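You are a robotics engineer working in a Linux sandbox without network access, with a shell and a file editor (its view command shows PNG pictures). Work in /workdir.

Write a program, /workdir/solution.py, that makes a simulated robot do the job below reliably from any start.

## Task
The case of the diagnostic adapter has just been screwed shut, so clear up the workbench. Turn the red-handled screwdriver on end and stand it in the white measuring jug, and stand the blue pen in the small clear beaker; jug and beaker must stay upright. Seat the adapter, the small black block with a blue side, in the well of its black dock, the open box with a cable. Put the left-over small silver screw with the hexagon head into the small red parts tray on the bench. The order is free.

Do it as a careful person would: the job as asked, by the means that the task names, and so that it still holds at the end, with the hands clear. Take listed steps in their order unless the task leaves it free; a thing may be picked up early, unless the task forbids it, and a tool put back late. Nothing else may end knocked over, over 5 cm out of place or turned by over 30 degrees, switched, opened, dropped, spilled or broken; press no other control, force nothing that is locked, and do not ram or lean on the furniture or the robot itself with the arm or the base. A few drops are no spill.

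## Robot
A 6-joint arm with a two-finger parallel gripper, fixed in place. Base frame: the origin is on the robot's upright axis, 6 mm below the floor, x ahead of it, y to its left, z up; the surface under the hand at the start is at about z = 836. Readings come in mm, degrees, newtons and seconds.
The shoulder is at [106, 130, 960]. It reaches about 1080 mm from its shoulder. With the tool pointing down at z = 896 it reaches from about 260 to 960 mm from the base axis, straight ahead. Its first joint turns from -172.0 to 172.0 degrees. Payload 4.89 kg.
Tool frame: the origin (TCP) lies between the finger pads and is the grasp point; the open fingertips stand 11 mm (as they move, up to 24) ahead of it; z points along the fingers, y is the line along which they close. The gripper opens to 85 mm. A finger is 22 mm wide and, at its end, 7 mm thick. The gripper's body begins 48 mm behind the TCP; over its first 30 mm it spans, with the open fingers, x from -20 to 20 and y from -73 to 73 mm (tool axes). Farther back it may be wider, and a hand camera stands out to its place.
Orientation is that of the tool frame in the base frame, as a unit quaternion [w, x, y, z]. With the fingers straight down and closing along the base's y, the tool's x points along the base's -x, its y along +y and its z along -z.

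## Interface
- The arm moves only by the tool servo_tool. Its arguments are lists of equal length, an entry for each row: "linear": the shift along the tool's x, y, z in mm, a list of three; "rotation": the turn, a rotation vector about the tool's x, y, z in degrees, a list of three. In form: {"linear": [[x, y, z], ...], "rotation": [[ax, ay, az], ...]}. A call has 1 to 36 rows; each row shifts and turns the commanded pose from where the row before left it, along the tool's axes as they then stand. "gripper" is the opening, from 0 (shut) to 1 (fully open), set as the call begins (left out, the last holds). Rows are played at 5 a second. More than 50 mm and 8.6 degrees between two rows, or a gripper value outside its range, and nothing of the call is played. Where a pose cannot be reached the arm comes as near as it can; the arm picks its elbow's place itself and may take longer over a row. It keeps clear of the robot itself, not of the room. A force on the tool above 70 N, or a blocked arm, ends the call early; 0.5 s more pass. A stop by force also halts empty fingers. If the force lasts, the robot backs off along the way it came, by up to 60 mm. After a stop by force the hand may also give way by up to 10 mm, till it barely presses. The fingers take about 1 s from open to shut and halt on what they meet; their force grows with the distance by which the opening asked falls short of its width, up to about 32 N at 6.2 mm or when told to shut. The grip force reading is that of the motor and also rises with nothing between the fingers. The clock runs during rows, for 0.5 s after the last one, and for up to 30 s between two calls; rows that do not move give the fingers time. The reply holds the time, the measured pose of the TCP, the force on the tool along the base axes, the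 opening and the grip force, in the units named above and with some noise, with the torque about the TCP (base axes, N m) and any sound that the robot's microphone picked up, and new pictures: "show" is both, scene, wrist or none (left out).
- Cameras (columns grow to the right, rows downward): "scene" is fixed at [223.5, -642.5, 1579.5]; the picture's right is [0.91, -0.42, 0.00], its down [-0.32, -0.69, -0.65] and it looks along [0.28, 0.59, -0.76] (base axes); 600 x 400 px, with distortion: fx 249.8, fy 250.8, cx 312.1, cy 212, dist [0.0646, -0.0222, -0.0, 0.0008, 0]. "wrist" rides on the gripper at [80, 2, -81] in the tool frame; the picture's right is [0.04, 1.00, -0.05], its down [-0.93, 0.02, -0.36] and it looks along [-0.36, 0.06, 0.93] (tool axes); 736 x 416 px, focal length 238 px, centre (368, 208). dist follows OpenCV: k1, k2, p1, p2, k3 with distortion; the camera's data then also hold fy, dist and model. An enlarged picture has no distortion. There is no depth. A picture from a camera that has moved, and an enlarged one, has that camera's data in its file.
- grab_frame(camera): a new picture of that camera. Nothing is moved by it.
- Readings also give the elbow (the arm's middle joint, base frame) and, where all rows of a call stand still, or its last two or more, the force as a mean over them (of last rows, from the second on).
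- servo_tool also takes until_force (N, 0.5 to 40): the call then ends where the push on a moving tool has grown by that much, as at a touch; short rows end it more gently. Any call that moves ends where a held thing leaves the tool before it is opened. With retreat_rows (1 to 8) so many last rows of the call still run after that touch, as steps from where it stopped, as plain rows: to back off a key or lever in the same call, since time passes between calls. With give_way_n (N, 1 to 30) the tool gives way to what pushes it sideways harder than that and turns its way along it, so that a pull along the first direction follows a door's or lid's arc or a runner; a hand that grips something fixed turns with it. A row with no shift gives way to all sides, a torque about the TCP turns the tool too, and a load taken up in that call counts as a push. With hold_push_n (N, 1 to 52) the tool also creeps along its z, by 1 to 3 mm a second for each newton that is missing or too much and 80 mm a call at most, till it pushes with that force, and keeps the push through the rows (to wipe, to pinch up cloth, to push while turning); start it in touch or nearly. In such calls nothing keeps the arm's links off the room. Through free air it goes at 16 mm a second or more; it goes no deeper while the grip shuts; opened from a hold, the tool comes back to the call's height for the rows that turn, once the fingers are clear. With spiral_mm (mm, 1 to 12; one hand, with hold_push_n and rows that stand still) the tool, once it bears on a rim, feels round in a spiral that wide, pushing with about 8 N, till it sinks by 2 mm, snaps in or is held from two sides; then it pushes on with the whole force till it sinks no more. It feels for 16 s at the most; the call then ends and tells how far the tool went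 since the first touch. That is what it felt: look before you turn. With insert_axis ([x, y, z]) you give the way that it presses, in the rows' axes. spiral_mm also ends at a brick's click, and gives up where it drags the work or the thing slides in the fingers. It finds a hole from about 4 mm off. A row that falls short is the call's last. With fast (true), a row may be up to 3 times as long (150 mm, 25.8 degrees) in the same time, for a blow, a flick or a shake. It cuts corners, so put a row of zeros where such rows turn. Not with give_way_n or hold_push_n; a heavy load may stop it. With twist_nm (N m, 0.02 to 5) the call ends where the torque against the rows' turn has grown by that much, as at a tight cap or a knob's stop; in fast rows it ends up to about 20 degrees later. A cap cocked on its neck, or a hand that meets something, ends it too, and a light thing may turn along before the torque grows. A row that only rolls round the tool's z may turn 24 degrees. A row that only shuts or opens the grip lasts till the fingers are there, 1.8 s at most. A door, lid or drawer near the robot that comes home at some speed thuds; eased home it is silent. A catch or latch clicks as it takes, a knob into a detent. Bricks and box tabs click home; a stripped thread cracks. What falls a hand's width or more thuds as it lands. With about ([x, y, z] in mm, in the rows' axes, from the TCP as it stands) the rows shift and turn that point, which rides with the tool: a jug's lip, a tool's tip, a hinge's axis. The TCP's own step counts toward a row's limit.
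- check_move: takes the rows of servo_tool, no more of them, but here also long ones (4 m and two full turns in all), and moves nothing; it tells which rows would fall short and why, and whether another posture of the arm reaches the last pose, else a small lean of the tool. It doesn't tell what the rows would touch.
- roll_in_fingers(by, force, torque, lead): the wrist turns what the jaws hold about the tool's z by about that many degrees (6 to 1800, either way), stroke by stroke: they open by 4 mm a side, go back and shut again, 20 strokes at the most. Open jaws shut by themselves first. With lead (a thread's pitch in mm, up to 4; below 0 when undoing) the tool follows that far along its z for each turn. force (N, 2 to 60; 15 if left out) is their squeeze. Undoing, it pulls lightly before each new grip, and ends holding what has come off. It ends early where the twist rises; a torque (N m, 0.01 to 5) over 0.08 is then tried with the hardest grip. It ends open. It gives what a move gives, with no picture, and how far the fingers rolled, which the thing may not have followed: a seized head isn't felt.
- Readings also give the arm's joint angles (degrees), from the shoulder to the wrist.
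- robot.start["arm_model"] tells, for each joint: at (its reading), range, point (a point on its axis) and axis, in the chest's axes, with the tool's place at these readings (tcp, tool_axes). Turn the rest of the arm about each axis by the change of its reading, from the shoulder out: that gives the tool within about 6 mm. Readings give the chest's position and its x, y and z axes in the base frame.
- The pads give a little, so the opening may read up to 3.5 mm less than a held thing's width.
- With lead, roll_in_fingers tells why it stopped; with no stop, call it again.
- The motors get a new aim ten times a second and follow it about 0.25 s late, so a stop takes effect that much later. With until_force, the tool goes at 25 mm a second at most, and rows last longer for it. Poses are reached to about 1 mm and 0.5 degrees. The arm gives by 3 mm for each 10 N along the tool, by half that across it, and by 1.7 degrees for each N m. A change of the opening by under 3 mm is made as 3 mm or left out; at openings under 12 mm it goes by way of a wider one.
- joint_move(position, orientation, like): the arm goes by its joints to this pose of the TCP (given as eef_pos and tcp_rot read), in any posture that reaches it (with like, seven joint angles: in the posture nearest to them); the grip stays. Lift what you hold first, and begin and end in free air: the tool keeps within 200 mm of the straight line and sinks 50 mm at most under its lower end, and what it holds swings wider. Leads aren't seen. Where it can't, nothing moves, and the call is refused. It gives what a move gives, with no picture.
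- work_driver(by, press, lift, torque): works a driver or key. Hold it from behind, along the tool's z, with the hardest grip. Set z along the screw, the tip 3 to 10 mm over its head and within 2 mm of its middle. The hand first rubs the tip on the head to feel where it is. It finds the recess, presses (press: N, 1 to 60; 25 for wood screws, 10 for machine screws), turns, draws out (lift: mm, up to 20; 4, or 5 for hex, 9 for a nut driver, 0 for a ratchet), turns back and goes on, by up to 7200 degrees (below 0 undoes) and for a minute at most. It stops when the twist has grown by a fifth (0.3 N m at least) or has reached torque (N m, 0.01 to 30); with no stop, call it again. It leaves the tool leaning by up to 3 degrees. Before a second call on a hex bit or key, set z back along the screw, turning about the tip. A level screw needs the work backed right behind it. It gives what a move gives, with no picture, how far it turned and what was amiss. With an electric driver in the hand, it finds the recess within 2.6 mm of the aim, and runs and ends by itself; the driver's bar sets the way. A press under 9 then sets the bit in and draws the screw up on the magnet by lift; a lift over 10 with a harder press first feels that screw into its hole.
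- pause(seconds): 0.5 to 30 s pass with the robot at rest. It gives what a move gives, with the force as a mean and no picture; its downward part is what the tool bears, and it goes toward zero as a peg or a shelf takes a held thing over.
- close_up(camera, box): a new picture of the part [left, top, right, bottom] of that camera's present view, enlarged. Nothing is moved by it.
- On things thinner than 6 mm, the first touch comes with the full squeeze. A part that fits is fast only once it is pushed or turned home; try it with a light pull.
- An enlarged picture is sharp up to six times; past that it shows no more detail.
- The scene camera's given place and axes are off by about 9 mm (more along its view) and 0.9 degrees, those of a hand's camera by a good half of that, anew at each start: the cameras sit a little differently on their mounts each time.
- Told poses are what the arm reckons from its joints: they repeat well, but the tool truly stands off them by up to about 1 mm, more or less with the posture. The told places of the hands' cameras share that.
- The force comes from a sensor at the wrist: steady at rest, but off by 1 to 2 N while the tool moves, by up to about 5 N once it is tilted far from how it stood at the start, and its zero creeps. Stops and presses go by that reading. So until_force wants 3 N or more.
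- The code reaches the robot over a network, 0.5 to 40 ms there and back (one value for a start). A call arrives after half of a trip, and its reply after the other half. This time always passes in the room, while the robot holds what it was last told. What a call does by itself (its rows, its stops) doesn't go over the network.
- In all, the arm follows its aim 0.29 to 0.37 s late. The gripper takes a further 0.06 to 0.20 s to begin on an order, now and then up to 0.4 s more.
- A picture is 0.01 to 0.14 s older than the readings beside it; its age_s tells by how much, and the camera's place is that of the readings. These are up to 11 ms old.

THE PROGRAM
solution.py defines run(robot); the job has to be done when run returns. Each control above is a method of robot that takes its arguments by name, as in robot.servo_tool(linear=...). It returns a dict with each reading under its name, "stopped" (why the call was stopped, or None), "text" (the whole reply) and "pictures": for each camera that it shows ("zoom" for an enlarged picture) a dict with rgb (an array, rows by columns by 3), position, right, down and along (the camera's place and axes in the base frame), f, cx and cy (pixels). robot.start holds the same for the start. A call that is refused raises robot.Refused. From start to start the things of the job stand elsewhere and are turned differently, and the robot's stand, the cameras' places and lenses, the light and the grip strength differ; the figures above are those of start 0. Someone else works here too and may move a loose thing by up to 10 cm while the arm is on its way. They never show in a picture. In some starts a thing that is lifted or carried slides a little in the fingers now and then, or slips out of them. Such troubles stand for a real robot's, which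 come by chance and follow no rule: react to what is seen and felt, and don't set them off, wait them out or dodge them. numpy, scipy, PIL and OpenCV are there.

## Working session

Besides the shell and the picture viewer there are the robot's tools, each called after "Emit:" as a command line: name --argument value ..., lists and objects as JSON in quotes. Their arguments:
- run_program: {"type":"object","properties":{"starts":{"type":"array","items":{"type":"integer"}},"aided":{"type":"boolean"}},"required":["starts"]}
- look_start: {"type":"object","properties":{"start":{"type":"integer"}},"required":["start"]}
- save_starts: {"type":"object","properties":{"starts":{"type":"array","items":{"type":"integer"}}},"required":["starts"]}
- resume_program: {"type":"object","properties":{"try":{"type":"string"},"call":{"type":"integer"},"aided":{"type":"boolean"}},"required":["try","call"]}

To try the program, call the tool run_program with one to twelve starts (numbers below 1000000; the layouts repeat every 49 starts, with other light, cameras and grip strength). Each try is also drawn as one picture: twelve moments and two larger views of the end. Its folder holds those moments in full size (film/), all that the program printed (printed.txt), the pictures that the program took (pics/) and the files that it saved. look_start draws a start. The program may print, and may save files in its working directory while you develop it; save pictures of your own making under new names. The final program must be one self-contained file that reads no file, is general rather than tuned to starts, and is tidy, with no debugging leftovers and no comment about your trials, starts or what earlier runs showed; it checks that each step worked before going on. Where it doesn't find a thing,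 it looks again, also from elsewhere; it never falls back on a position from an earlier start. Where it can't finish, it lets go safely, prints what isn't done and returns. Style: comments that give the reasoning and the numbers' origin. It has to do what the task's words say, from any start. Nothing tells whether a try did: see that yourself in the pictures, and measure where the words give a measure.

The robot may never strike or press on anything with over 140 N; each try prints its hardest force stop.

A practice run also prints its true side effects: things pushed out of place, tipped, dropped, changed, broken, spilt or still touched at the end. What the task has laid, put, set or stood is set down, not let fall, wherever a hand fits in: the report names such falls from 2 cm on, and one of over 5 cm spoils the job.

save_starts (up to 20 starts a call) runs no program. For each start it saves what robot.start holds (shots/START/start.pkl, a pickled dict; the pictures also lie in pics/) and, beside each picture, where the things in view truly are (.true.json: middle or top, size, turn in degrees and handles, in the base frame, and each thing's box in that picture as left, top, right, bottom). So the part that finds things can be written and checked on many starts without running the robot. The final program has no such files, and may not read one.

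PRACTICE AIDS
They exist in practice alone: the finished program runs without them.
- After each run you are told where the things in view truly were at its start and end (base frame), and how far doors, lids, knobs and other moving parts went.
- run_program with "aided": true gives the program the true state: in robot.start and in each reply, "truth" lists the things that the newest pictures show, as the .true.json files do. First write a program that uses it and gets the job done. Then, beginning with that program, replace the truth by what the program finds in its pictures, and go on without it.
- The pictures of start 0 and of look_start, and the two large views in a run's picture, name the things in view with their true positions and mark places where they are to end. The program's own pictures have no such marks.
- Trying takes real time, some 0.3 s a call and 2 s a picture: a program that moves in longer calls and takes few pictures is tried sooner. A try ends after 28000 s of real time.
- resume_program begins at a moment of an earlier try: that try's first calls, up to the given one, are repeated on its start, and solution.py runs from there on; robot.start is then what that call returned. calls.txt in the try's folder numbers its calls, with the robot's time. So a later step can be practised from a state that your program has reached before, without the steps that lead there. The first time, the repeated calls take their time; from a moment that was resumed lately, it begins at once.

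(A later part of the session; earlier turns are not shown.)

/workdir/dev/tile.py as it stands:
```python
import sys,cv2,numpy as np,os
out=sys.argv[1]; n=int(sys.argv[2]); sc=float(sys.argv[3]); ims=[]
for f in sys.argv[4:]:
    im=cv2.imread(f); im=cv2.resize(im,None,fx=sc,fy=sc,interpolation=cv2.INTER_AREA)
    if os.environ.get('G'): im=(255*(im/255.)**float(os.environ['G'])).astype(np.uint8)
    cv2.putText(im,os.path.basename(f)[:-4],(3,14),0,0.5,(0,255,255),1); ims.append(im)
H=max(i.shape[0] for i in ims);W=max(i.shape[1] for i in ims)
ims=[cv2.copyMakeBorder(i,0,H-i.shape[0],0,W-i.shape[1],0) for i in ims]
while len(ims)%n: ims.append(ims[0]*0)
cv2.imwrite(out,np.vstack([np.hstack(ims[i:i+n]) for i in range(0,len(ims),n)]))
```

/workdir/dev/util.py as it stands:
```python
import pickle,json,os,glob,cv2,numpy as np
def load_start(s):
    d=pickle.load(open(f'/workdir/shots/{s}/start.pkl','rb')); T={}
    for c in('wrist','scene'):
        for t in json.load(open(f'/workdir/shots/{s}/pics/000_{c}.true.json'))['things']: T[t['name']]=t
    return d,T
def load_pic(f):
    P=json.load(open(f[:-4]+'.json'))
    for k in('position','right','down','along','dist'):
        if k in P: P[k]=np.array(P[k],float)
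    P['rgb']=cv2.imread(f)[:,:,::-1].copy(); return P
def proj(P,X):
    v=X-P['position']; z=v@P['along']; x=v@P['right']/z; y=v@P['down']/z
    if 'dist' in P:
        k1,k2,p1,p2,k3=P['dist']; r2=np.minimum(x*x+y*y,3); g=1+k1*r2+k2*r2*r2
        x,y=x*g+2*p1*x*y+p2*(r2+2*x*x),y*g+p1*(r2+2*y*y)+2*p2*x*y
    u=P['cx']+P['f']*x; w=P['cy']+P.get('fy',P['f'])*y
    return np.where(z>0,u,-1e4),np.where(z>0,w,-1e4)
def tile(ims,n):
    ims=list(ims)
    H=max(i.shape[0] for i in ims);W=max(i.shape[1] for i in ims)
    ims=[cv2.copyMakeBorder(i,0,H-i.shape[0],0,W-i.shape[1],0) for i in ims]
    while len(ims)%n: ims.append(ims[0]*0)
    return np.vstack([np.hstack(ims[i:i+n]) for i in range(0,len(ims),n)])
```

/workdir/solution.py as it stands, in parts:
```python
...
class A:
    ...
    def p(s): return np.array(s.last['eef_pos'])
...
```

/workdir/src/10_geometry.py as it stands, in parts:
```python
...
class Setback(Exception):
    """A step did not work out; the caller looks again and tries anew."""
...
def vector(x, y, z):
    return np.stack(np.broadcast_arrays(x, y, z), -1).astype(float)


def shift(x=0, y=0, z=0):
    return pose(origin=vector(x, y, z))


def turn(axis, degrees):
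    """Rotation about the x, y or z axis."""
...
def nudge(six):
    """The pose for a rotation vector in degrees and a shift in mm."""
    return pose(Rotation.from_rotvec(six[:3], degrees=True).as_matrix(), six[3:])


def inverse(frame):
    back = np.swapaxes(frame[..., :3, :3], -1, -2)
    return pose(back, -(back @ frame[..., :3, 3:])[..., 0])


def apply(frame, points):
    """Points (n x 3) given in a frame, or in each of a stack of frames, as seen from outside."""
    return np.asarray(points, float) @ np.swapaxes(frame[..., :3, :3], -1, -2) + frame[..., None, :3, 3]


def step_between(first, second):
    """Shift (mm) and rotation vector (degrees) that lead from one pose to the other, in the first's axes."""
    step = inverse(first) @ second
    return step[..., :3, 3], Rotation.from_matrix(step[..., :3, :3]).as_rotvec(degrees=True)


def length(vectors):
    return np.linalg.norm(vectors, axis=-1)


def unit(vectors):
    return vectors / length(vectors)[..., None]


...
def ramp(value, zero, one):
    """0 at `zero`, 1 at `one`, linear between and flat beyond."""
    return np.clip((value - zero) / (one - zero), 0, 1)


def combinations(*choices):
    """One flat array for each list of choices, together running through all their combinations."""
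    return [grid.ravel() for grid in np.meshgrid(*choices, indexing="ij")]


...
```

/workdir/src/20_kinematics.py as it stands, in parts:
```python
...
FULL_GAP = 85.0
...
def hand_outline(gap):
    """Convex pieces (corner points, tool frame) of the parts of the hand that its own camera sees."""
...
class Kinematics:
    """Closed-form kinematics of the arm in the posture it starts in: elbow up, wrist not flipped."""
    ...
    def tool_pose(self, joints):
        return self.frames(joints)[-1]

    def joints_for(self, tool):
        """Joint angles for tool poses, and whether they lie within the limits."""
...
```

```bash
cd /workdir; sed -i 's/MAST = .*/MAST = (np.array([-88.0, -156, 700]), np.array([-88.0, -156, 1800]), 35)/' src/20_kinematics.py
cat > src/30_views.py <<'E'
# --------------------------------------------------------------------------- pictures

class View:
    """A picture with its camera's pose, and its colours judged against the wood of the bench."""

    def __init__(self, picture, mount=np.eye(4), hidden=()):
        """mount corrects the camera's told pose; hidden lists convex pieces (base frame) that block the view."""
        self.rgb = picture["rgb"]
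        self.told = pose(np.column_stack([picture[k] for k in ("right", "down", "along")]), picture["position"])
        self.pose = self.told @ mount
        self.focal = np.array([picture["f"], picture.get("fy", picture["f"])], float)
        # The camera counts from the picture's corner, arrays from the first pixel's middle.
        self.centre = np.array([picture["cx"], picture["cy"]]) - 0.5
        self.radial = np.array(picture.get("dist", (0, 0)), float)[:2]
        self.size = np.array(self.rgb.shape[1::-1])
        self.open = np.ones(self.rgb.shape[:2], np.float32)
        for piece in hidden:
            self.hide(piece)
        self._judge_colours()

    @property
    def eye(self):
        return self.pose[:3, 3]

    def project(self, points):
        local = (points - self.eye) @ self.pose[:3, :3]
        flat = local[..., :2] / np.maximum(local[..., 2:], 1)
        square = np.minimum((flat * flat).sum(-1, keepdims=True), 3)
        return self.centre + self.focal * flat * (1 + self.radial[0] * square + self.radial[1] * square ** 2)

    def bearings(self, pixels):
        """Unit rays through pixels, in the camera's own axes."""
        flat = bent = (pixels - self.centre) / self.focal
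        for _ in range(5):
            square = (flat * flat).sum(-1, keepdims=True)
            flat = bent / (1 + self.radial[0] * square + self.radial[1] * square ** 2)
        return unit(vector(flat[..., 0], flat[..., 1], 1))

    def on_level(self, pixels, height):
        """Where the rays through pixels meet a level plane."""
        rays = self.bearings(pixels) @ self.pose[:3, :3].T
        return self.eye + rays * (height - self.eye[2]) / np.minimum(rays[..., 2:], -1e-3)

    def outline(self, piece):
        return cv2.convexHull(np.clip(self.project(piece), -2e4, 2e4).round().astype(np.int32))

    def hide(self, piece, margin=4):
        """Leave out what a convex piece covers, with a margin in mm for errors in its place."""
        grown = piece[:, None] + margin * np.vstack([np.eye(3), -np.eye(3)])
        cv2.fillConvexPoly(self.open, self.outline(grown.reshape(-1, 3)), 0)

    def _judge_colours(self):
        """Make a map from 0 to 1 for each kind of colour.

        Exposure and white balance change with each picture. In logarithms they are mere offsets,
        so all is measured from the wood, which fills much of every view. On these scales red
        plastic lies at redness 0.65 and more; warmth is 1 for wood, 0 for grey and near -1 for
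        blue; lightness is about 1.2 for paper and -0.7 for black plastic, or 0 where it shines.
        """
        smooth = cv2.GaussianBlur(self.rgb.astype(np.float32), (0, 0), 0.7) + 6
        r, g, b = cv2.split(np.log(smooth))
        redness, warmth, lightness = r - g, r - b, np.log(cv2.cvtColor(smooth, cv2.COLOR_RGB2GRAY))
        wood = (self.open > 0) & (abs(redness - 0.5) < 0.33) & (abs(g - b - 0.48) < 0.38) & (lightness > 3.5)
        if wood.sum() < 200:
            self.open[:], wood = 0, ~wood
        self.redness = redness - np.median(redness[wood])
        self.warmth = warmth / max(np.median(warmth[wood]), 0.3)
        self.lightness = lightness - np.median(lightness[wood])
        red, plain = ramp(self.redness, 0.22, 0.52), ramp(self.warmth, 0.7, 0.3)
        dark = np.maximum(plain * ramp(self.lightness, 0.45, 0.05), ramp(self.lightness, -0.8, -1.2) * (1 - red))
        self.tones = {"red": red, "blue": ramp(self.warmth, 0.0, -0.5), "plain": plain, "dark": dark,
                      "pale": plain * ramp(self.lightness, -0.35, 0.05),
                      "wood": 1 - np.maximum.reduce([red, plain, dark])}


def sample(image, pixels):
    """An image's values at (rows x columns x 2) pixel positions; 0 outside it."""
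    return cv2.remap(image, pixels.astype(np.float32), None, cv2.INTER_LINEAR)


def landmarks(view):
    """Rays to a picture's SIFT points, and their descriptors."""
    finder = cv2.SIFT_create(nfeatures=1500, contrastThreshold=0.02, enable_precise_upscale=True)
    spots, looks = finder.detectAndCompute(cv2.cvtColor(view.rgb, cv2.COLOR_RGB2GRAY), view.open.astype(np.uint8))
    if len(spots) < 2:
        raise Setback("a picture shows nothing to go by")
    return view.bearings(np.array([spot.pt for spot in spots])), np.sqrt(looks / looks.sum(1, keepdims=True))


def calibrate(views, rough_height):
    """Find how the hand's camera truly sits, and the bench's height, from several of its pictures.

    Two rays to the same landmark have to meet. The mount that makes them meet best is the true
    one, and the level on which most of them then meet is the bench's top.
    """
    marks = [landmarks(view) for view in views]
    pairs = [(i, j, marks[i][0][best.queryIdx], marks[j][0][best.trainIdx])
             for i, j in itertools.combinations(range(len(views)), 2)
             for best, second in cv2.BFMatcher().knnMatch(marks[i][1], marks[j][1], k=2)
             if best.distance < 0.8 * second.distance]
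    if len(pairs) < 100:
        raise Setback("too few landmarks to calibrate the hand's camera")
    first, second, first_rays, second_rays = map(np.array, zip(*pairs))
    told = np.array([view.told for view in views])

    def meet(error):
        """By how many pixels the rays miss each other, where they meet, and whether that can be trusted."""
        cameras = told @ nudge(error)
        a = (cameras[first, :3, :3] @ first_rays[..., None])[..., 0]
        b = (cameras[second, :3, :3] @ second_rays[..., None])[..., 0]
        base, across = cameras[second, :3, 3] - cameras[first, :3, 3], np.cross(a, b)
        sine = length(across) + 1e-9
        far_a, far_b = ((np.cross(base, ray) * across).sum(1) / sine ** 2 for ray in (b, a))
        miss = (base * across).sum(1) / sine / (np.hypot(far_a, far_b) + 1) * views[0].focal[0]
        sound = (np.minimum(far_a, far_b) > 200) & (np.maximum(far_a, far_b) < 1600) & (sine > 0.15)
        return miss, cameras[first, :3, 3] + a * far_a[:, None], sound

    error = np.zeros(6)
    # The told pose is good to some 10 pixels; SIFT places a point to about 0.3.
    for gate, loss in ((12, "soft_l1"), (2, "cauchy")):
        miss, _, sound = meet(error)
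        kept = sound & (abs(miss) < gate)
        error = least_squares(lambda e: meet(e)[0][kept], error, loss=loss, f_scale=0.3).x
    miss, points, sound = meet(error)
    heights = points[sound & (abs(miss) < 0.6), 2]
    levels = rough_height + np.arange(-40, 40, 0.25)
    votes = np.exp(-0.5 * ((heights[:, None] - levels) / 1.5) ** 2).sum(0)
    return nudge(error), levels[votes.argmax()]


class Plan:
    """A level grid of square cells onto which pictures are projected; rows run along its frame's x."""

    def __init__(self, frame, low, high, cell):
        self.frame, self.low, self.cell = frame, np.array(low, float), cell
        x, y = np.meshgrid(*(np.arange(a, b, cell) for a, b in zip(low, high)), indexing="ij")
        self.shape = x.shape
        self.points = apply(frame, vector(x, y, 0))

    def cells(self, points):
        """Column and row of base-frame points."""
        local = (points - self.frame[:3, 3]) @ self.frame[:3, :2]
        return ((local - self.low) / self.cell)[..., ::-1]

    def place(self, cells):
        """Base-frame points of (column, row) positions."""
        local = np.asarray(cells, float)[..., ::-1] * self.cell + self.low
        return local @ self.frame[:3, :2].T + self.frame[:3, 3]

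    def layers(self, views, tone, height=0):
        """For each view: a tone at this height above the cells, and whether the view shows that point."""
        pixels = [view.project(self.points + [0, 0, height]) for view in views]
        return (np.array([sample(view.tones[tone], at) for view, at in zip(views, pixels)]),
                np.array([sample(view.open, at) > 0.99 for view, at in zip(views, pixels)]))

    def mean(self, views, tone, height=0):
        values, shown = self.layers(views, tone, height)
        return (values * shown).sum(0) / np.maximum(shown.sum(0), 1).astype(np.float32)

    def footprint(self, pieces, margin=0):
        mask = np.zeros(self.shape, np.uint8)
        for piece in pieces:
            cv2.fillConvexPoly(mask, cv2.convexHull(self.cells(piece).round().astype(np.int32)), 1)
        return cv2.dilate(mask, disc(margin / self.cell)) > 0


def disc(radius):
    return cv2.getStructuringElement(cv2.MORPH_ELLIPSE, (2 * round(radius) + 1,) * 2)


def blobs(mask):
    """The (column, row) positions in each connected patch of a mask, largest first."""
    count, labels, boxes, _ = cv2.connectedComponentsWithStats(mask.astype(np.uint8))
    patches = [np.argwhere(labels[y:y + h, x:x + w] == k)[:, ::-1] + (x, y)
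               for k, (x, y, w, h, _) in zip(range(count), boxes) if k]
    return sorted((patch.astype(np.float32) for patch in patches), key=len, reverse=True)


def find_bench(views, height):
    """The bench's frame (origin at its front right corner, x toward the wall) and its depth and length."""
    plan = Plan(shift(z=height), (-700, -1600), (1800, 1600), 5)
    wood = cv2.morphologyEx((plan.mean(views, "wood") > 0.6).astype(np.uint8), cv2.MORPH_OPEN, disc(3))
    if not wood.any():
        raise Setback("no bench in sight")
    top = blobs(wood)[0]
    # The grain runs along the bench, so the wood's lightness changes most across it.
    inner = np.zeros(plan.shape, np.uint8)
    inner[top[:, 1].astype(int), top[:, 0].astype(int)] = 1
    doubled = 0
    for view in views:
        pixels = view.project(plan.points)
        shade = cv2.GaussianBlur(sample(view.lightness, pixels), (0, 0), 1)
        clear = cv2.erode(inner * (sample(view.open * view.tones["wood"], pixels) > 0.9), disc(4)) > 0
        along_x, along_y = np.gradient(shade)
        doubled += ((along_x + 1j * along_y)[clear] ** 2).sum()
    points = plan.place(top)
    heading = np.angle(doubled, deg=True) / 2
    if (points @ turn("z", heading)[:3, 0]).mean() < 0:
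        heading += 180
    # Its edges then tell the direction more exactly: the top is narrowest straight across.
    frames = turn("z", heading + np.arange(-3, 3.1, 0.2))
    frame = min(frames, key=lambda f: np.ptp(np.percentile(points @ f[:3, 0], (0.3, 99.7))))
    low, high = np.percentile(points @ frame[:3, :2], (0.3, 99.7), axis=0)
    return frame @ shift(*low, height), high - low


E
cat > src/50_arm.py <<'E'
# --------------------------------------------------------------------------- moving

class Arm:
    """The robot's controls, by absolute poses. It keeps the latest readings."""

    ROWS_PER_CALL = 36
    # Just under the controller's 50 mm and 8.6 degrees for a row.
    ROW_MM, ROW_DEGREES = 46.0, 8.0
    # The arm lags by up to 0.37 s and a picture by 0.14 s more; two still rows let both catch up.
    SETTLE = 2

    def __init__(self, robot):
        self.robot, self.reading = robot, robot.start
        self.kinematics = Kinematics(robot.start)
        self.mount = np.eye(4)
        self.told_camera = inverse(self.pose) @ View(robot.start["pictures"]["wrist"]).told

    @property
    def pose(self):
        w, x, y, z = self.reading["tcp_rot"]
        return pose(Rotation.from_quat([x, y, z, w]).as_matrix(), self.reading["eef_pos"])

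    @property
    def joints(self):
        return np.array(self.reading["joint angles"], float)[Kinematics.REAL]

    @property
    def gap(self):
        return float(np.clip(self.reading["finger_gap"], 0, FULL_GAP))

    @property
    def camera(self):
        """The hand's camera in the tool frame."""
        return self.told_camera @ self.mount

    def follow(self, poses, pace=1.0, gap=None, settle=SETTLE, **options):
        """Go through poses in straight lines at a share of the top speed. Tell why it stopped early, if it did."""
        rows, here = [], self.pose
        for target in poses:
            move, swing = step_between(here, target)
            count = max(1, int(np.ceil(max(length(move) / self.ROW_MM, length(swing) / self.ROW_DEGREES) / pace)))
            for k in range(count):
                turned = Rotation.from_rotvec(swing * k / count, degrees=True)
                rows.append([*turned.inv().apply(move / count), *(swing / count)])
            here = target
        rows = np.array(rows + [[0.0] * 6] * settle)
        if gap is not None:
            options["gripper"] = float(np.clip(gap / FULL_GAP, 0, 1))
        for part in np.array_split(rows, -(-len(rows) // self.ROWS_PER_CALL)):
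            self.reading = self.robot.servo_tool(linear=part[:, :3].tolist(), rotation=part[:, 3:].tolist(), **options)
            if self.reading["stopped"]:
                return self.reading["stopped"]
            if "out of reach" in self.reading["text"]:
                return "out of reach"
        return None

    def view(self, load=(), around=None):
        """A picture from the hand's camera, enlarged to the points `around`; load: held pieces (tool frame)."""
        if around is None:
            picture = self.robot.grab_frame(camera="wrist")["pictures"]["wrist"]
        else:
            whole = self.robot.start["pictures"]["wrist"]
            local = apply(inverse(self.pose @ self.camera), around)
            pixels = (whole["cx"], whole["cy"]) + whole["f"] * local[:, :2] / np.maximum(local[:, 2:], 1)
            picture = self.close_up("wrist", pixels)
        return View(picture, self.mount, [apply(self.pose, piece) for piece in [*hand_outline(self.gap), *load]])

    def close_up(self, camera, pixels):
        """The enlarged picture of the box round some pixels; at least 60 wide, as more zoom adds no detail."""
        size = np.array(self.robot.start["pictures"][camera]["rgb"].shape[1::-1])
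        low = np.clip(pixels.min(0), 0, size - 60)
        high = np.clip(pixels.max(0), low + 60, size)
        return self.robot.close_up(camera=camera, box=[int(v) for v in (*low, *high)])["pictures"]["zoom"]


E
cat > dev/collect.py <<'E'
import pickle
def run(robot):
    arm=Arm(robot); K=arm.kinematics; log=[robot.start]
    hid=[apply(arm.pose,p) for p in hand_outline(arm.gap)]
    views=[View(robot.start['pictures']['wrist'],hidden=hid)]
    def goto(az,r,z,yaw,tilt):
        T=shift(60,0,z)@turn('z',az)@shift(x=r)@turn('z',yaw)@turn('y',180-tilt)
        q,ok=K.joints_for(T); q0=arm.joints
        way=K.tool_pose(np.linspace(q0,q,60)); m,s=step_between(way[:-1],way[1:]); n=int(np.maximum(length(m)/46,length(s)/8).max()*59)+2
        why=arm.follow(K.tool_pose(np.linspace(q0,q,n)[1:]),gap=4)
        v=arm.view(); views.append(v)
        print(ok,why,np.round(q),np.round(step_between(T,arm.pose),1).tolist())
    og=robot.grab_frame
    class R:
        start=robot.start; servo_tool=staticmethod(robot.servo_tool)
        def grab_frame(s,**k):
            r=og(**k); log.append({**arm.reading,**r}); return r
    arm.robot=R()
    def aim(share):
        fr,size=find_bench(views,830); p=apply(fr,[[size[0]*.45,size[1]*share,0]])[0]
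        return np.degrees(np.arctan2(p[1],p[0]-60))
    goto(aim(.5),480,1260,0,15)
    for share,r,z,yaw,tilt in[(.2,600,1250,10,0),(.33,680,1240,60,0),(.52,700,1200,-55,0),(.68,680,1240,30,0),(.8,540,1220,-25,20)]:
        goto(aim(share),r,z,yaw,tilt)
    arm.robot.grab_frame(camera='scene')
    pickle.dump(log,open('log.pkl','wb'))
E
cat src/10_geometry.py src/20_kinematics.py src/30_views.py src/50_arm.py dev/collect.py > solution.py
cat > dev/t1.py <<'E'
import sys,time; sys.path.insert(0,'dev'); sys.path.insert(0,'.')
from util import *
from solution import *
B=json.load(open('dev/benchframes.json'))
for s in range(40):
    d,T=load_start(s)
    class R: start=d
    arm=Arm(R); t=time.time()
    v=View(d['pictures']['wrist'],hidden=[apply(arm.pose,p) for p in hand_outline(arm.gap)])
    fr,size=find_bench([v],830); print(s,round(np.degrees(np.arctan2(fr[1,0],fr[0,0]))-B[str(s)][0],1),size.round(),end=' | ')
print(time.time()-t)
E
python3 dev/t1.py
```

```text
0 0.6 [ 726. 1252.] | 1 -0.3 [ 725. 1435.] | 2 0.7 [ 734. 1260.] | 3 1.2 [ 715. 1311.] | 4 0.1 [ 724. 1245.] | 5 -0.5 [ 703. 1503.] | 6 -5.7 [ 740. 1000.] | 7 -0.1 [ 747. 1593.] | 8 -1.0 [ 728. 1580.] | 9 -0.2 [ 738. 1248.] | 10 -1.1 [ 737. 1307.] | 11 -0.0 [ 734. 1210.] | 12 0.0 [ 732. 1296.] | 13 -0.2 [ 725. 1395.] | 14 -2.0 [ 750. 1489.] | 15 -0.8 [ 673. 1081.] | 16 -0.5 [ 650. 1462.] | 17 -0.5 [ 748. 1282.] | 18 -0.5 [ 731. 1371.] | 19 -1.6 [ 745. 1403.] | 20 -2.5 [ 784. 1588.] | 21 -0.9 [ 741. 1604.] | 22 -5.6 [ 704. 1652.] | 23 -1.6 [ 680. 1500.] | 24 -0.6 [ 699. 1088.] | 25 0.8 [ 714. 1059.] | 26 -0.5 [ 737. 1271.] | 27 -1.5 [ 718. 1255.] | 28 -0.1 [ 731. 1505.] | 29 -1.1 [ 482. 1144.] | 30 0.6 [ 718. 1445.] | 31 -0.7 [ 647. 1347.] | 32 0.3 [ 711. 1125.] | 33 -1.1 [ 731. 1213.] | 34 1.4 [ 700. 1185.]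 | 35 -0.2 [ 722. 1088.] | 36 0.8 [ 695. 1065.] | 37 1.2 [ 695. 1280.] | 38 -2.0 [ 717. 1374.] | 39 -1.1 [ 731. 1309.] | 0.05460095405578613
```

Emit:
run_program --starts '[2,3,7,12,13,15,20,23,29,32]' --aided true

```text
start 2: the program ran to its end; ended at 18 s after 13 calls; force stops 0; side effects: none; picture: runs/006_start2/film.png
truly, at the start (base frame, mm): screwdriver middle [516.0, -204.0, 845.0], turned 51.0 degrees; measuring jug middle [268.0, -434.0, 895.0], turned -27.0 degrees; pen middle [567.0, -247.0, 837.0], turned 51.0 degrees; beaker middle [660.0, -860.0, 870.0], turned 129.0 degrees; diagnostic adapter middle [697.0, -139.0, 858.0], turned -42.0 degrees; adapter dock well top [923.0, -156.0, 842.0], turned 135.0 degrees; adapter dock middle [923.0, -156.0, 849.0], turned 135.0 degrees; eight millimetre bolt middle [321.0, -269.0, 839.0], turned 126.0 degrees; parts tray middle [787.0, -19.0, 848.0], turned 57.0 degrees; computer power key middle [311.0, -709.0, 992.0], slid to -0.0 (shut 0.0, open 4.0); sanitiser pump middle [724.0, -583.0, 1017.0], slid to -0.0 (shut 0.0, open 13.0)
truly, at the end (base frame, mm): screwdriver middle [516.0, -204.0, 845.0], turned 51.0 degrees; measuring jug middle [268.0, -434.0, 895.0], turned -27.0 degrees; pen middle [567.0, -247.0, 837.0], turned 51.0 degrees; beaker middle [660.0, -860.0, 870.0], turned 129.0 degrees; diagnostic adapter middle [697.0, -139.0, 858.0], turned -42.0 degrees; adapter dock well top [923.0, -156.0, 842.0], turned 135.0 degrees; adapter dock middle [923.0, -156.0, 849.0], turned 135.0 degrees; eight millimetre bolt middle [321.0, -269.0, 839.0], turned 126.0 degrees; parts tray middle [787.0, -19.0, 848.0], turned 57.0 degrees
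truly, parts that move: computer power key slides from 0 (shut) to 4 (open) mm: -0 at the start, -0 to -0 on the way, -0 at the end; sanitiser pump slides from 0 (shut) to 13 (open) mm: -0 at the start, -0 to -0 on the way, -0 at the end
True None [-47. -11.  88.  91.  85. -18.] [[0.1, 0.4, 0.2], [-0.1, -0.0, 0.0]]
True None [-72.  15.  56.  72.  90. -23.] [[-0.4, 0.0, -1.0], [0.2, -0.2, 0.1]]
True None [-60.  29.  39.  68.  90. -71.] [[0.3, 0.7, 0.2], [-0.3, -0.0, 0.2]]
True None [-34.  30.  43.  73.  90.  44.] [[0.4, -0.7, 0.4], [0.3, -0.2, -0.3]]
True None [-18.  29.  39.  68.  90. -41.] [[-0.6, -0.0, -0.4], [0.1, 0.0, 0.2]]
True None [-11.  -5.  91. 105.  94.  12.] [[0.0, -0.8, 0.1], [-0.4, -0.1, 0.0]]

start 3: the program ran to its end; ended at 18 s after 13 calls; force stops 0; side effects: none; picture: runs/006_start3/film.png
truly, at the start (base frame, mm): screwdriver middle [623.0, -208.0, 835.0], turned 49.0 degrees; measuring jug middle [336.0, -352.0, 886.0], turned 70.0 degrees; pen middle [681.0, -187.0, 828.0], turned -125.0 degrees; beaker middle [628.0, -729.0, 861.0], turned -162.0 degrees; diagnostic adapter middle [891.0, -332.0, 848.0], turned -73.0 degrees; adapter dock well top [1034.0, -259.0, 833.0], turned -134.0 degrees; adapter dock middle [1034.0, -259.0, 839.0], turned -134.0 degrees; eight millimetre bolt middle [598.0, -37.0, 830.0], turned -77.0 degrees; parts tray middle [816.0, 40.0, 838.0], turned -125.0 degrees
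truly, at the end (base frame, mm): screwdriver middle [623.0, -208.0, 835.0], turned 49.0 degrees; measuring jug middle [336.0, -352.0, 886.0], turned 70.0 degrees; pen middle [681.0, -187.0, 828.0], turned -125.0 degrees; beaker middle [628.0, -729.0, 861.0], turned -162.0 degrees; diagnostic adapter middle [891.0, -332.0, 848.0], turned -73.0 degrees; adapter dock well top [1034.0, -259.0, 833.0], turned -134.0 degrees; adapter dock middle [1034.0, -259.0, 839.0], turned -134.0 degrees; eight millimetre bolt middle [598.0, -37.0, 830.0], turned -77.0 degrees; parts tray middle [816.0, 40.0, 838.0], turned -125.0 degrees
truly, parts that move: sanitiser pump slides from 0 (shut) to 13 (open) mm: -0 at the start, -0 to -0 on the way, -0 at the end; computer power key slides from 0 (shut) to 4 (open) mm: -0 at the start, -0 to -0 on the way, -0 at the end
True None [-32. -11.  88.  91.  85. -18.] [[-0.4, -0.5, 0.6], [-0.0, 0.2, -0.1]]
True None [-61.  15.  57.  72.  90. -23.] [[1.3, -0.5, 0.6], [-0.0, 0.0, -0.1]]
True None [-56.  29.  39.  68.  90. -71.] [[0.0, -0.4, -0.4], [0.0, -0.1, 0.5]]
True None [-31.  30.  43.  73.  90.  44.] [[0.7, -1.6, -0.8], [0.0, -0.2, -0.4]]
True None [-15.  29.  39.  68.  90. -41.] [[-1.0, 0.2, 0.0], [-0.1, -0.0, -0.0]]
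True None [ -8.  -5.  91. 105.  94.  12.] [[0.1, 0.5, 0.1], [-0.1, -0.1, -0.1]]

start 7: the program ran to its end; ended at 20 s after 13 calls; force stops 0; side effects: none; picture: runs/006_start7/film.png
truly, at the start (base frame, mm): screwdriver middle [353.0, 174.0, 851.0], turned 104.0 degrees; measuring jug middle [384.0, -262.0, 902.0], turned 82.0 degrees; pen middle [516.0, 157.0, 844.0], turned 48.0 degrees; beaker middle [882.0, -444.0, 877.0], turned -159.0 degrees; diagnostic adapter middle [748.0, 151.0, 864.0], turned -124.0 degrees; adapter dock well top [630.0, 292.0, 849.0], turned -26.0 degrees; adapter dock middle [630.0, 292.0, 855.0], turned -26.0 degrees; eight millimetre bolt middle [328.0, -52.0, 845.0], turned 53.0 degrees; parts tray middle [364.0, 457.0, 854.0], turned 78.0 degrees
truly, at the end (base frame, mm): screwdriver middle [353.0, 174.0, 851.0], turned 104.0 degrees; measuring jug middle [384.0, -262.0, 902.0], turned 82.0 degrees; pen middle [516.0, 157.0, 844.0], turned 48.0 degrees; beaker middle [882.0, -444.0, 877.0], turned -159.0 degrees; diagnostic adapter middle [748.0, 151.0, 864.0], turned -124.0 degrees; adapter dock well top [630.0, 292.0, 849.0], turned -26.0 degrees; adapter dock middle [630.0, 292.0, 855.0], turned -26.0 degrees; eight millimetre bolt middle [328.0, -52.0, 845.0], turned 53.0 degrees; parts tray middle [364.0, 457.0, 854.0], turned 78.0 degrees; tread gauge middle [590.0, 566.0, 846.0], turned -60.0 degrees
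truly, parts that move: sanitiser pump slides from 0 (shut) to 13 (open) mm: -0 at the start, -0 to -0 on the way, -0 at the end; computer power key slides from 0 (shut) to 4 (open) mm: -0 at the start, -0 to -0 on the way, -0 at the end; remote power key slides from 0 (shut) to 4 (open) mm: -0 at the start, -0 to -0 on the way, -0 at the end
True None [-11. -11.  88.  91.  85. -18.] [[0.1, -0.5, 0.3], [-0.1, -0.2, -0.2]]
True None [-50.  15.  57.  72.  90. -23.] [[2.0, -0.5, -0.1], [0.1, 0.1, 0.4]]
True None [-32.  29.  39.  68.  90. -71.] [[-0.0, 0.6, 0.0], [0.1, 0.0, -0.2]]
True None [ 0. 30. 43. 73. 90. 44.] [[-0.1, 0.2, -0.9], [-0.3, -0.0, -0.0]]
True None [ 23.  29.  39.  68.  90. -41.] [[-0.0, -0.8, -1.3], [-0.3, 0.2, 0.1]]
True None [ 33.  -5.  91. 105.  94.  12.] [[-0.5, 0.4, 0.5], [0.1, 0.2, -0.0]]

start 12: the program ran to its end; ended at 18 s after 13 calls; force stops 0; side effects: none; picture: runs/006_start12/film.png
truly, at the start (base frame, mm): screwdriver middle [557.0, -305.0, 842.0], turned -114.0 degrees; measuring jug middle [284.0, -384.0, 892.0], turned 25.0 degrees; pen middle [718.0, -243.0, 834.0], turned -24.0 degrees; beaker middle [613.0, -684.0, 867.0], turned -132.0 degrees; diagnostic adapter middle [968.0, -512.0, 855.0], turned 35.0 degrees; adapter dock well top [966.0, -319.0, 839.0], turned 51.0 degrees; adapter dock middle [966.0, -319.0, 846.0], turned 51.0 degrees; eight millimetre bolt middle [424.0, -208.0, 836.0], turned -82.0 degrees; parts tray middle [816.0, -58.0, 845.0], turned -68.0 degrees
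truly, at the end (base frame, mm): screwdriver middle [557.0, -305.0, 842.0], turned -114.0 degrees; measuring jug middle [284.0, -384.0, 892.0], turned 25.0 degrees; pen middle [718.0, -243.0, 834.0], turned -24.0 degrees; beaker middle [613.0, -684.0, 867.0], turned -132.0 degrees; diagnostic adapter middle [968.0, -512.0, 855.0], turned 35.0 degrees; adapter dock well top [966.0, -319.0, 839.0], turned 51.0 degrees; adapter dock middle [966.0, -319.0, 846.0], turned 51.0 degrees; eight millimetre bolt middle [424.0, -208.0, 836.0], turned -82.0 degrees; parts tray middle [816.0, -58.0, 845.0], turned -68.0 degrees
truly, parts that move: sanitiser pump slides from 0 (shut) to 13 (open) mm: -0 at the start, -0 to -0 on the way, -0 at the end; computer power key slides from 0 (shut) to 4 (open) mm: -0 at the start, -0 to -0 on the way, -0 at the end
True None [-38. -11.  88.  91.  85. -18.] [[0.2, 0.2, 0.2], [0.1, -0.1, -0.0]]
True None [-63.  15.  56.  72.  90. -23.] [[-0.7, -0.2, 0.6], [-0.3, -0.1, -0.1]]
True None [-62.  29.  39.  68.  90. -71.] [[0.4, 0.4, 0.8], [-0.0, 0.2, 0.2]]
True None [-37.  30.  43.  73.  90.  44.] [[-0.0, -0.2, -0.3], [-0.1, 0.2, 0.3]]
True None [-22.  29.  39.  68.  90. -41.] [[1.3, 0.6, 0.6], [0.2, 0.2, -0.4]]
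True None [-15.  -5.  91. 105.  94.  12.] [[-0.3, 0.2, 0.5], [0.0, 0.2, 0.1]]

start 13: the program ran to its end; ended at 19 s after 13 calls; force stops 0; side effects: none; picture: runs/006_start13/film.png
truly, at the start (base frame, mm): screwdriver middle [364.0, -171.0, 837.0], turned 120.0 degrees; measuring jug middle [1.0, -669.0, 887.0], turned 150.0 degrees; pen middle [515.0, -260.0, 829.0], turned 20.0 degrees; beaker middle [454.0, -826.0, 862.0], turned 77.0 degrees; diagnostic adapter middle [604.0, -416.0, 850.0], turned 11.0 degrees; adapter dock well top [974.0, -219.0, 834.0], turned 66.0 degrees; adapter dock middle [974.0, -219.0, 841.0], turned 66.0 degrees; eight millimetre bolt middle [279.0, -446.0, 831.0], turned -71.0 degrees; parts tray middle [519.0, -12.0, 840.0], turned 6.0 degrees; sanitiser pump middle [586.0, -636.0, 1009.0], slid to -0.0 (shut 0.0, open 13.0); report sheet middle [425.0, -584.0, 825.0], its own corners [[249.0, -632.0, 825.0], [411.0, -766.0, 825.0], [600.0, -537.0, 825.0], [438.0, -403.0, 825.0]], 100% lying open
truly, at the end (base frame, mm): screwdriver middle [364.0, -171.0, 837.0], turned 120.0 degrees; measuring jug middle [1.0, -669.0, 887.0], turned 150.0 degrees; pen middle [515.0, -260.0, 829.0], turned 20.0 degrees; beaker middle [454.0, -826.0, 862.0], turned 77.0 degrees; diagnostic adapter middle [604.0, -416.0, 850.0], turned 11.0 degrees; adapter dock well top [974.0, -219.0, 834.0], turned 66.0 degrees; adapter dock middle [974.0, -219.0, 841.0], turned 66.0 degrees; eight millimetre bolt middle [279.0, -446.0, 831.0], turned -71.0 degrees; parts tray middle [519.0, -12.0, 840.0], turned 6.0 degrees
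truly, parts that move: sanitiser pump slides from 0 (shut) to 13 (open) mm: -0 at the start, -0 to -0 on the way, -0 at the end; computer power key slides from 0 (shut) to 4 (open) mm: -0 at the start, -0 to -0 on the way, -0 at the end; remote power key slides from 0 (shut) to 4 (open) mm: -0 at the start, -0 to -0 on the way, -0 at the end
True None [-62. -11.  88.  91.  85. -18.] [[0.3, 0.1, -0.1], [-0.1, -0.2, -0.1]]
True None [-91.  15.  57.  72.  90. -23.] [[0.9, -0.8, -0.8], [0.2, 0.0, 0.0]]
True None [-76.  29.  39.  68.  90. -71.] [[-0.6, -0.6, 0.5], [0.1, 0.3, -0.1]]
True None [-48.  30.  43.  73.  90.  44.] [[0.3, 0.7, -2.2], [-0.3, 0.2, 0.1]]
True None [-25.  29.  39.  68.  90. -41.] [[0.5, -0.1, 0.1], [0.2, 0.0, 0.1]]
True None [-13.  -5.  91. 105.  94.  12.] [[0.0, -0.5, -0.6], [-0.3, 0.2, -0.0]]

start 15: the program ran to its end; ended at 18 s after 13 calls; force stops 0; side effects: none; picture: runs/006_start15/film.png
truly, at the start (base frame, mm): screwdriver middle [520.0, -306.0, 835.0], turned 30.0 degrees; measuring jug middle [223.0, -378.0, 885.0], turned -53.0 degrees; pen middle [699.0, -321.0, 827.0], turned 134.0 degrees; beaker middle [774.0, -656.0, 860.0], turned 107.0 degrees; diagnostic adapter middle [876.0, -47.0, 848.0], turned -72.0 degrees; adapter dock well top [922.0, -409.0, 832.0], turned -13.0 degrees; adapter dock middle [922.0, -409.0, 839.0], turned -13.0 degrees; eight millimetre bolt middle [546.0, -159.0, 829.0], turned 151.0 degrees; parts tray middle [637.0, -33.0, 838.0], turned 131.0 degrees; sanitiser pump middle [738.0, -516.0, 1007.0], slid to -0.0 (shut 0.0, open 13.0); report sheet middle [562.0, -461.0, 823.0], its own corners [[381.0, -479.0, 823.0], [518.0, -638.0, 823.0], [743.0, -444.0, 823.0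], [606.0, -285.0, 823.0]], 100% lying open
truly, at the end (base frame, mm): screwdriver middle [520.0, -306.0, 835.0], turned 30.0 degrees; measuring jug middle [223.0, -378.0, 885.0], turned -53.0 degrees; pen middle [699.0, -321.0, 827.0], turned 134.0 degrees; beaker middle [774.0, -656.0, 860.0], turned 107.0 degrees; diagnostic adapter middle [876.0, -47.0, 848.0], turned -72.0 degrees; adapter dock well top [922.0, -409.0, 832.0], turned -13.0 degrees; adapter dock middle [922.0, -409.0, 839.0], turned -13.0 degrees; eight millimetre bolt middle [546.0, -159.0, 829.0], turned 151.0 degrees; parts tray middle [637.0, -33.0, 838.0], turned 131.0 degrees
truly, parts that move: sanitiser pump slides from 0 (shut) to 13 (open) mm: -0 at the start, -0 to -0 on the way, -0 at the end; computer power key slides from 0 (shut) to 4 (open) mm: -0 at the start, -0 to -0 on the way, -0 at the end
True None [-40. -11.  88.  91.  85. -18.] [[-0.4, 0.3, -0.0], [0.1, -0.1, -0.1]]
True None [-63.  15.  57.  72.  90. -23.] [[0.4, -0.0, 1.1], [-0.4, 0.2, -0.0]]
True None [-58.  29.  39.  68.  90. -71.] [[0.2, -0.7, 0.0], [-0.0, 0.3, 0.3]]
True None [-32.  30.  43.  73.  90.  44.] [[1.2, -1.1, 0.1], [-0.1, -0.3, -0.2]]
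True None [-17.  29.  39.  68.  90. -41.] [[-0.3, -0.3, 0.4], [0.1, 0.0, 0.0]]
True None [-10.  -5.  91. 105.  94.  12.] [[0.2, 0.2, -1.0], [-0.2, 0.1, -0.2]]

start 20: the program ran to its end; ended at 19 s after 13 calls; force stops 0; side effects: none; picture: runs/006_start20/film.png
truly, at the start (base frame, mm): screwdriver middle [588.0, -43.0, 852.0], turned 168.0 degrees; measuring jug middle [317.0, -296.0, 902.0], turned 75.0 degrees; pen middle [694.0, -115.0, 844.0], turned 41.0 degrees; beaker middle [763.0, -570.0, 877.0], turned -81.0 degrees; diagnostic adapter middle [770.0, -214.0, 865.0], turned -47.0 degrees; adapter dock well top [924.0, -168.0, 849.0], turned -4.0 degrees; adapter dock middle [924.0, -168.0, 856.0], turned -4.0 degrees; eight millimetre bolt middle [404.0, -58.0, 846.0], turned -102.0 degrees; parts tray middle [708.0, 226.0, 855.0], turned -9.0 degrees; computer power key middle [386.0, -595.0, 999.0], slid to -0.0 (shut 0.0, open 4.0); small computer middle [471.0, -662.0, 1000.0], turned -128.0 degrees; sanitiser pump middle [779.0, -414.0, 1024.0], slid to -0.0 (shut 0.0, open 13.0); car key middle [459.0, -509.0, 847.0], turned -48.0 degrees; report sheet middle [617.0, -363.0, 840.0], its own corners [[442.0, -412.0, 840.0], [605.0, -544.0, 840.0], [792.0, -314.0, 840.0], [630.0, -181.0, 840.0]], 100% lying open
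truly, at the end (base frame, mm): screwdriver middle [588.0, -43.0, 852.0], turned 168.0 degrees; measuring jug middle [317.0, -296.0, 902.0], turned 75.0 degrees; pen middle [694.0, -115.0, 844.0], turned 41.0 degrees; beaker middle [763.0, -570.0, 877.0], turned -81.0 degrees; diagnostic adapter middle [770.0, -214.0, 865.0], turned -47.0 degrees; adapter dock well top [924.0, -168.0, 849.0], turned -4.0 degrees; adapter dock middle [924.0, -168.0, 856.0], turned -4.0 degrees; eight millimetre bolt middle [404.0, -58.0, 846.0], turned -102.0 degrees; parts tray middle [708.0, 226.0, 855.0], turned -9.0 degrees
truly, parts that move: computer power key slides from 0 (shut) to 4 (open) mm: -0 at the start, -0 to -0 on the way, -0 at the end; sanitiser pump slides from 0 (shut) to 13 (open) mm: -0 at the start, -0 to -0 on the way, -0 at the end
True None [-30. -11.  88.  91.  85. -18.] [[0.4, 0.4, -0.2], [0.2, 0.1, -0.2]]
True None [-67.  15.  56.  72.  90. -23.] [[-0.0, -0.4, 1.5], [-0.3, -0.0, -0.0]]
True None [-48.  29.  39.  68.  90. -71.] [[-0.0, 0.2, 0.1], [0.0, -0.1, -0.1]]
True None [-21.  30.  43.  73.  90.  44.] [[-0.4, 0.0, 0.2], [0.2, 0.0, 0.1]]
True None [ -5.  29.  39.  68.  90. -41.] [[-0.4, 0.4, 0.2], [0.2, 0.2, -0.1]]
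True None [  1.  -5.  91. 105.  94.  12.] [[0.0, -0.0, -0.3], [-0.1, 0.2, 0.1]]

start 23: the program ran to its end; ended at 18 s after 13 calls; force stops 0; side effects: none; picture: runs/006_start23/film.png
truly, at the start (base frame, mm): screwdriver middle [484.0, 16.0, 833.0], turned 81.0 degrees; measuring jug middle [486.0, -292.0, 883.0], turned -40.0 degrees; pen middle [674.0, 148.0, 825.0], turned 119.0 degrees; beaker middle [955.0, -331.0, 858.0], turned 3.0 degrees; diagnostic adapter middle [633.0, 398.0, 846.0], turned -57.0 degrees; adapter dock well top [836.0, 271.0, 830.0], turned -101.0 degrees; adapter dock middle [836.0, 271.0, 837.0], turned -101.0 degrees; eight millimetre bolt middle [371.0, -187.0, 827.0], turned -53.0 degrees; parts tray middle [333.0, 542.0, 836.0], turned 21.0 degrees; sanitiser pump middle [877.0, 8.0, 1005.0], slid to -0.0 (shut 0.0, open 13.0)
truly, at the end (base frame, mm): screwdriver middle [484.0, 16.0, 833.0], turned 81.0 degrees; measuring jug middle [486.0, -292.0, 883.0], turned -40.0 degrees; pen middle [674.0, 148.0, 825.0], turned 119.0 degrees; beaker middle [955.0, -331.0, 858.0], turned 3.0 degrees; diagnostic adapter middle [633.0, 398.0, 846.0], turned -57.0 degrees; adapter dock well top [836.0, 271.0, 830.0], turned -101.0 degrees; adapter dock middle [836.0, 271.0, 837.0], turned -101.0 degrees; parts tray middle [333.0, 542.0, 836.0], turned 21.0 degrees
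truly, parts that move: sanitiser pump slides from 0 (shut) to 13 (open) mm: -0 at the start, -0 to -0 on the way, -0 at the end; computer power key slides from 0 (shut) to 4 (open) mm: -0 at the start, -0 to -0 on the way, -0 at the end; remote power key slides from 0 (shut) to 4 (open) mm: -0 at the start, -0 to -0 on the way, -0 at the end
True None [ -2. -11.  88.  91.  85. -18.] [[0.7, 0.5, -0.1], [0.2, 0.0, -0.1]]
True None [-39.  15.  57.  72.  90. -23.] [[-0.1, -0.8, 1.8], [-0.1, 0.0, 0.1]]
True None [-29.  29.  39.  68.  90. -71.] [[-0.6, 0.5, -0.6], [-0.1, -0.0, -0.1]]
True None [ 4. 30. 43. 73. 90. 44.] [[-1.3, 0.4, 0.9], [0.1, -0.0, 0.1]]
True None [ 27.  29.  39.  68.  90. -41.] [[-0.1, 0.1, -0.3], [0.1, -0.1, -0.0]]
True None [ 38.  -5.  91. 105.  94.  12.] [[-0.3, 0.5, -0.1], [-0.1, 0.0, 0.1]]

start 29: the program ran to its end; ended at 18 s after 13 calls; force stops 0; side effects: none; picture: runs/006_start29/film.png
truly, at the start (base frame, mm): screwdriver middle [536.0, -86.0, 847.0], turned -162.0 degrees; measuring jug middle [298.0, -287.0, 898.0], turned 127.0 degrees; pen middle [633.0, -153.0, 839.0], turned 32.0 degrees; beaker middle [722.0, -761.0, 873.0], turned 32.0 degrees; diagnostic adapter middle [1024.0, -276.0, 860.0], turned -100.0 degrees; adapter dock well top [911.0, -119.0, 844.0], turned 33.0 degrees; adapter dock middle [911.0, -119.0, 851.0], turned 33.0 degrees; eight millimetre bolt middle [529.0, -305.0, 841.0], turned -141.0 degrees; parts tray middle [762.0, 109.0, 850.0], turned 163.0 degrees; computer power key middle [387.0, -646.0, 994.0], slid to -0.0 (shut 0.0, open 4.0); small computer middle [471.0, -714.0, 995.0], turned -129.0 degrees
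truly, at the end (base frame, mm): screwdriver middle [536.0, -86.0, 847.0], turned -162.0 degrees; measuring jug middle [298.0, -287.0, 898.0], turned 127.0 degrees; pen middle [633.0, -153.0, 839.0], turned 32.0 degrees; beaker middle [722.0, -761.0, 873.0], turned 32.0 degrees; diagnostic adapter middle [1024.0, -276.0, 860.0], turned -100.0 degrees; adapter dock well top [911.0, -119.0, 844.0], turned 33.0 degrees; adapter dock middle [911.0, -119.0, 851.0], turned 33.0 degrees; eight millimetre bolt middle [529.0, -305.0, 841.0], turned -141.0 degrees; parts tray middle [762.0, 109.0, 850.0], turned 163.0 degrees
truly, parts that move: computer power key slides from 0 (shut) to 4 (open) mm: -0 at the start, -0 to -0 on the way, -0 at the end; sanitiser pump slides from 0 (shut) to 13 (open) mm: -0 at the start, -0 to -0 on the way, -0 at the end
True None [-56. -11.  88.  91.  85. -18.] [[0.0, -0.0, 0.2], [-0.0, -0.0, 0.1]]
True None [-72.  15.  57.  72.  90. -23.] [[-0.3, -0.3, 0.2], [0.1, -0.2, -0.3]]
True None [-53.  29.  39.  68.  90. -71.] [[-0.7, -0.9, -0.9], [-0.2, 0.2, 0.3]]
True None [-26.  30.  43.  73.  90.  44.] [[0.0, -0.2, -0.6], [-0.4, -0.1, -0.2]]
True None [-10.  29.  39.  68.  90. -41.] [[0.1, -0.2, -0.6], [-0.4, 0.0, -0.0]]
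True None [ -3.  -5.  91. 105.  94.  12.] [[-0.3, 0.5, 0.3], [0.2, -0.3, -0.2]]

start 32: the program ran to its end; ended at 18 s after 13 calls; force stops 0; side effects: none; picture: runs/006_start32/film.png
truly, at the start (base frame, mm): screwdriver middle [535.0, -185.0, 839.0], turned -74.0 degrees; measuring jug middle [302.0, -329.0, 890.0], turned 22.0 degrees; pen middle [648.0, -279.0, 831.0], turned -142.0 degrees; beaker middle [558.0, -786.0, 865.0], turned -110.0 degrees; diagnostic adapter middle [721.0, -368.0, 852.0], turned -100.0 degrees; adapter dock well top [996.0, -330.0, 836.0], turned -84.0 degrees; adapter dock middle [996.0, -330.0, 843.0], turned -84.0 degrees; eight millimetre bolt middle [319.0, -195.0, 833.0], turned -11.0 degrees; parts tray middle [736.0, 9.0, 842.0], turned 121.0 degrees; sanitiser pump middle [654.0, -560.0, 1012.0], slid to -0.0 (shut 0.0, open 13.0); report sheet middle [504.0, -481.0, 827.0], its own corners [[323.0, -498.0, 827.0], [459.0, -657.0, 828.0], [685.0, -464.0, 828.0], [548.0, -304.0, 827.0]], 100% lying open; sanitiser bottle middle [661.0, -568.0, 904.0], turned -138.0 degrees; rubber stamp middle [736.0, -489.0, 866.0], turned -123.0 degrees
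truly, at the end (base frame, mm): screwdriver middle [535.0, -185.0, 839.0], turned -74.0 degrees; measuring jug middle [302.0, -329.0, 890.0], turned 22.0 degrees; pen middle [648.0, -279.0, 831.0], turned -142.0 degrees; beaker middle [558.0, -786.0, 865.0], turned -110.0 degrees; diagnostic adapter middle [721.0, -368.0, 852.0], turned -100.0 degrees; adapter dock well top [996.0, -330.0, 836.0], turned -84.0 degrees; adapter dock middle [996.0, -330.0, 843.0], turned -84.0 degrees; eight millimetre bolt middle [319.0, -195.0, 833.0], turned -11.0 degrees; parts tray middle [736.0, 9.0, 842.0], turned 121.0 degrees
truly, parts that move: sanitiser pump slides from 0 (shut) to 13 (open) mm: -0 at the start, -0 to -0 on the way, -0 at the end; computer power key slides from 0 (shut) to 4 (open) mm: -0 at the start, -0 to -0 on the way, -0 at the end
True None [-43. -11.  88.  91.  85. -18.] [[0.5, 0.4, -0.5], [-0.2, 0.1, 0.0]]
True None [-67.  15.  56.  72.  90. -23.] [[-0.1, -0.6, -0.9], [0.1, -0.3, -0.0]]
True None [-62.  29.  39.  68.  90. -71.] [[-0.1, 0.3, 0.3], [0.1, 0.1, 0.2]]
True None [-35.  30.  43.  73.  90.  44.] [[0.6, -0.4, -0.8], [-0.2, -0.0, -0.1]]
True None [-18.  29.  39.  68.  90. -41.] [[-0.3, -0.7, -0.8], [-0.1, 0.3, 0.0]]
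True None [-11.  -5.  91. 105.  94.  12.] [[0.8, 0.3, 0.4], [-0.3, 0.1, 0.1]]
```

```bash
cd /workdir
cat > dev/t2.py <<'E'
import sys,time; sys.path.insert(0,'dev'); sys.path.insert(0,'.')
from util import *
exec(''.join(open(f).read() for f in sorted(glob.glob('src/*.py'))))
np.set_printoptions(precision=2,suppress=True,linewidth=200)
def survey_views(run):
    log=pickle.load(open(run+'/log.pkl','rb'))
    class R: start=log[0]
    arm=Arm(R); views=[]
    for l in log:
        if 'wrist' in l['pictures']:
            arm.reading=l
            views.append(View(l['pictures']['wrist'],hidden=[apply(arm.pose,p) for p in hand_outline(arm.gap)]))
    cf=run+'/cal.pkl'
    if not os.path.exists(cf): pickle.dump(calibrate(views,830),open(cf,'wb'))
    arm.mount,z=pickle.load(open(cf,'rb'))
    for v in views: v.pose=v.told@arm.mount
    T={t['name']:t for l in log for t in l['truth']}
    return arm,views,z,T,log
def true_z(T):
    lo=max(T[n]['centre'][2]-.5-h for n,h in H.items());hi=min(T[n]['centre'][2]+.5-h for n,h in H.items()); return (lo+hi)/2
H={'beaker':37.5,'measuring jug':62.5,'diagnostic adapter':25,'adapter dock':16,'parts tray':15}
if __name__=='__main__':
  ims=[]
  for run in sorted(glob.glob('runs/006*')):
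    arm,views,z,T,log=survey_views(run)
    fr,size=find_bench(views,z)
    print(run,z,true_z(T),step_between(np.eye(4),arm.mount),size)
    plan=Plan(fr,(-20,-20),size+20,2)
    m=lambda t,h:plan.mean(views,t,h)
    vals,sh=plan.layers(views,'wood',2); never=1-(vals*sh).max(0)
    ims.append((255*np.dstack([np.maximum(m('blue',4),m('pale',6)),never*.5,np.maximum(m('red',12),m('pale',6))])).astype(np.uint8))
  cv2.imwrite('/tmp/a.png',tile(ims[:8],2))
  cv2.imwrite('/tmp/b.png',cv2.resize(tile([(v.rgb[:,:,::-1]*.75+np.dstack([v.open*0,(1-v.open)*60,v.open*0])).astype(np.uint8) for v in views[:6]],3),None,fx=.7,fy=.7,interpolation=cv2.INTER_AREA))
E
python3 dev/t2.py
```

```text
runs/006_start12 829.25 829.75 (array([ 0.93, -1.27,  6.18]), array([-0.12,  0.64, -0.8 ])) [ 723.4  1569.12]
runs/006_start13 825.5 824.75 (array([-2.64,  1.11,  0.55]), array([-0.1 ,  0.08,  0.22])) [ 734.57 1582.6 ]
runs/006_start15 821.25 822.75 (array([ 0.44,  0.41, -2.74]), array([-0.03,  0.17,  0.03])) [ 729.97 1582.62]
runs/006_start2 833.5 832.75 (array([-3.91,  2.43, -5.99]), array([-0.17, -0.4 ,  0.27])) [ 730.57 1585.52]
runs/006_start20 840.5 839.75 (array([-0.68,  1.14,  0.95]), array([-0.06, -0.23, -0.08])) [ 738.27 1591.49]
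runs/006_start23 821.25 820.75 (array([ 3.46, -0.33,  5.27]), array([-0.17, -0.23, -0.2 ])) [ 768.12 1612.61]
runs/006_start29 835.75 835.25 (array([-4.61,  2.88,  1.63]), array([0.29, 0.32, 0.04])) [ 745.08 1589.9 ]
runs/006_start3 824.25 823.25 (array([3.44, 2.32, 5.77]), array([-0.59,  0.33, -0.54])) [ 728.51 1589.44]
runs/006_start32 825.75 827.25 (array([-0.8 , -3.29, -0.41]), array([-0.61,  0.09, -0.51])) [ 723.36 1578.42]
runs/006_start7 838.0 839.25 (array([-0.13, -4.83,  2.19]), array([-0.19, -0.67, -0.03])) [ 740.19 1586.87]
```

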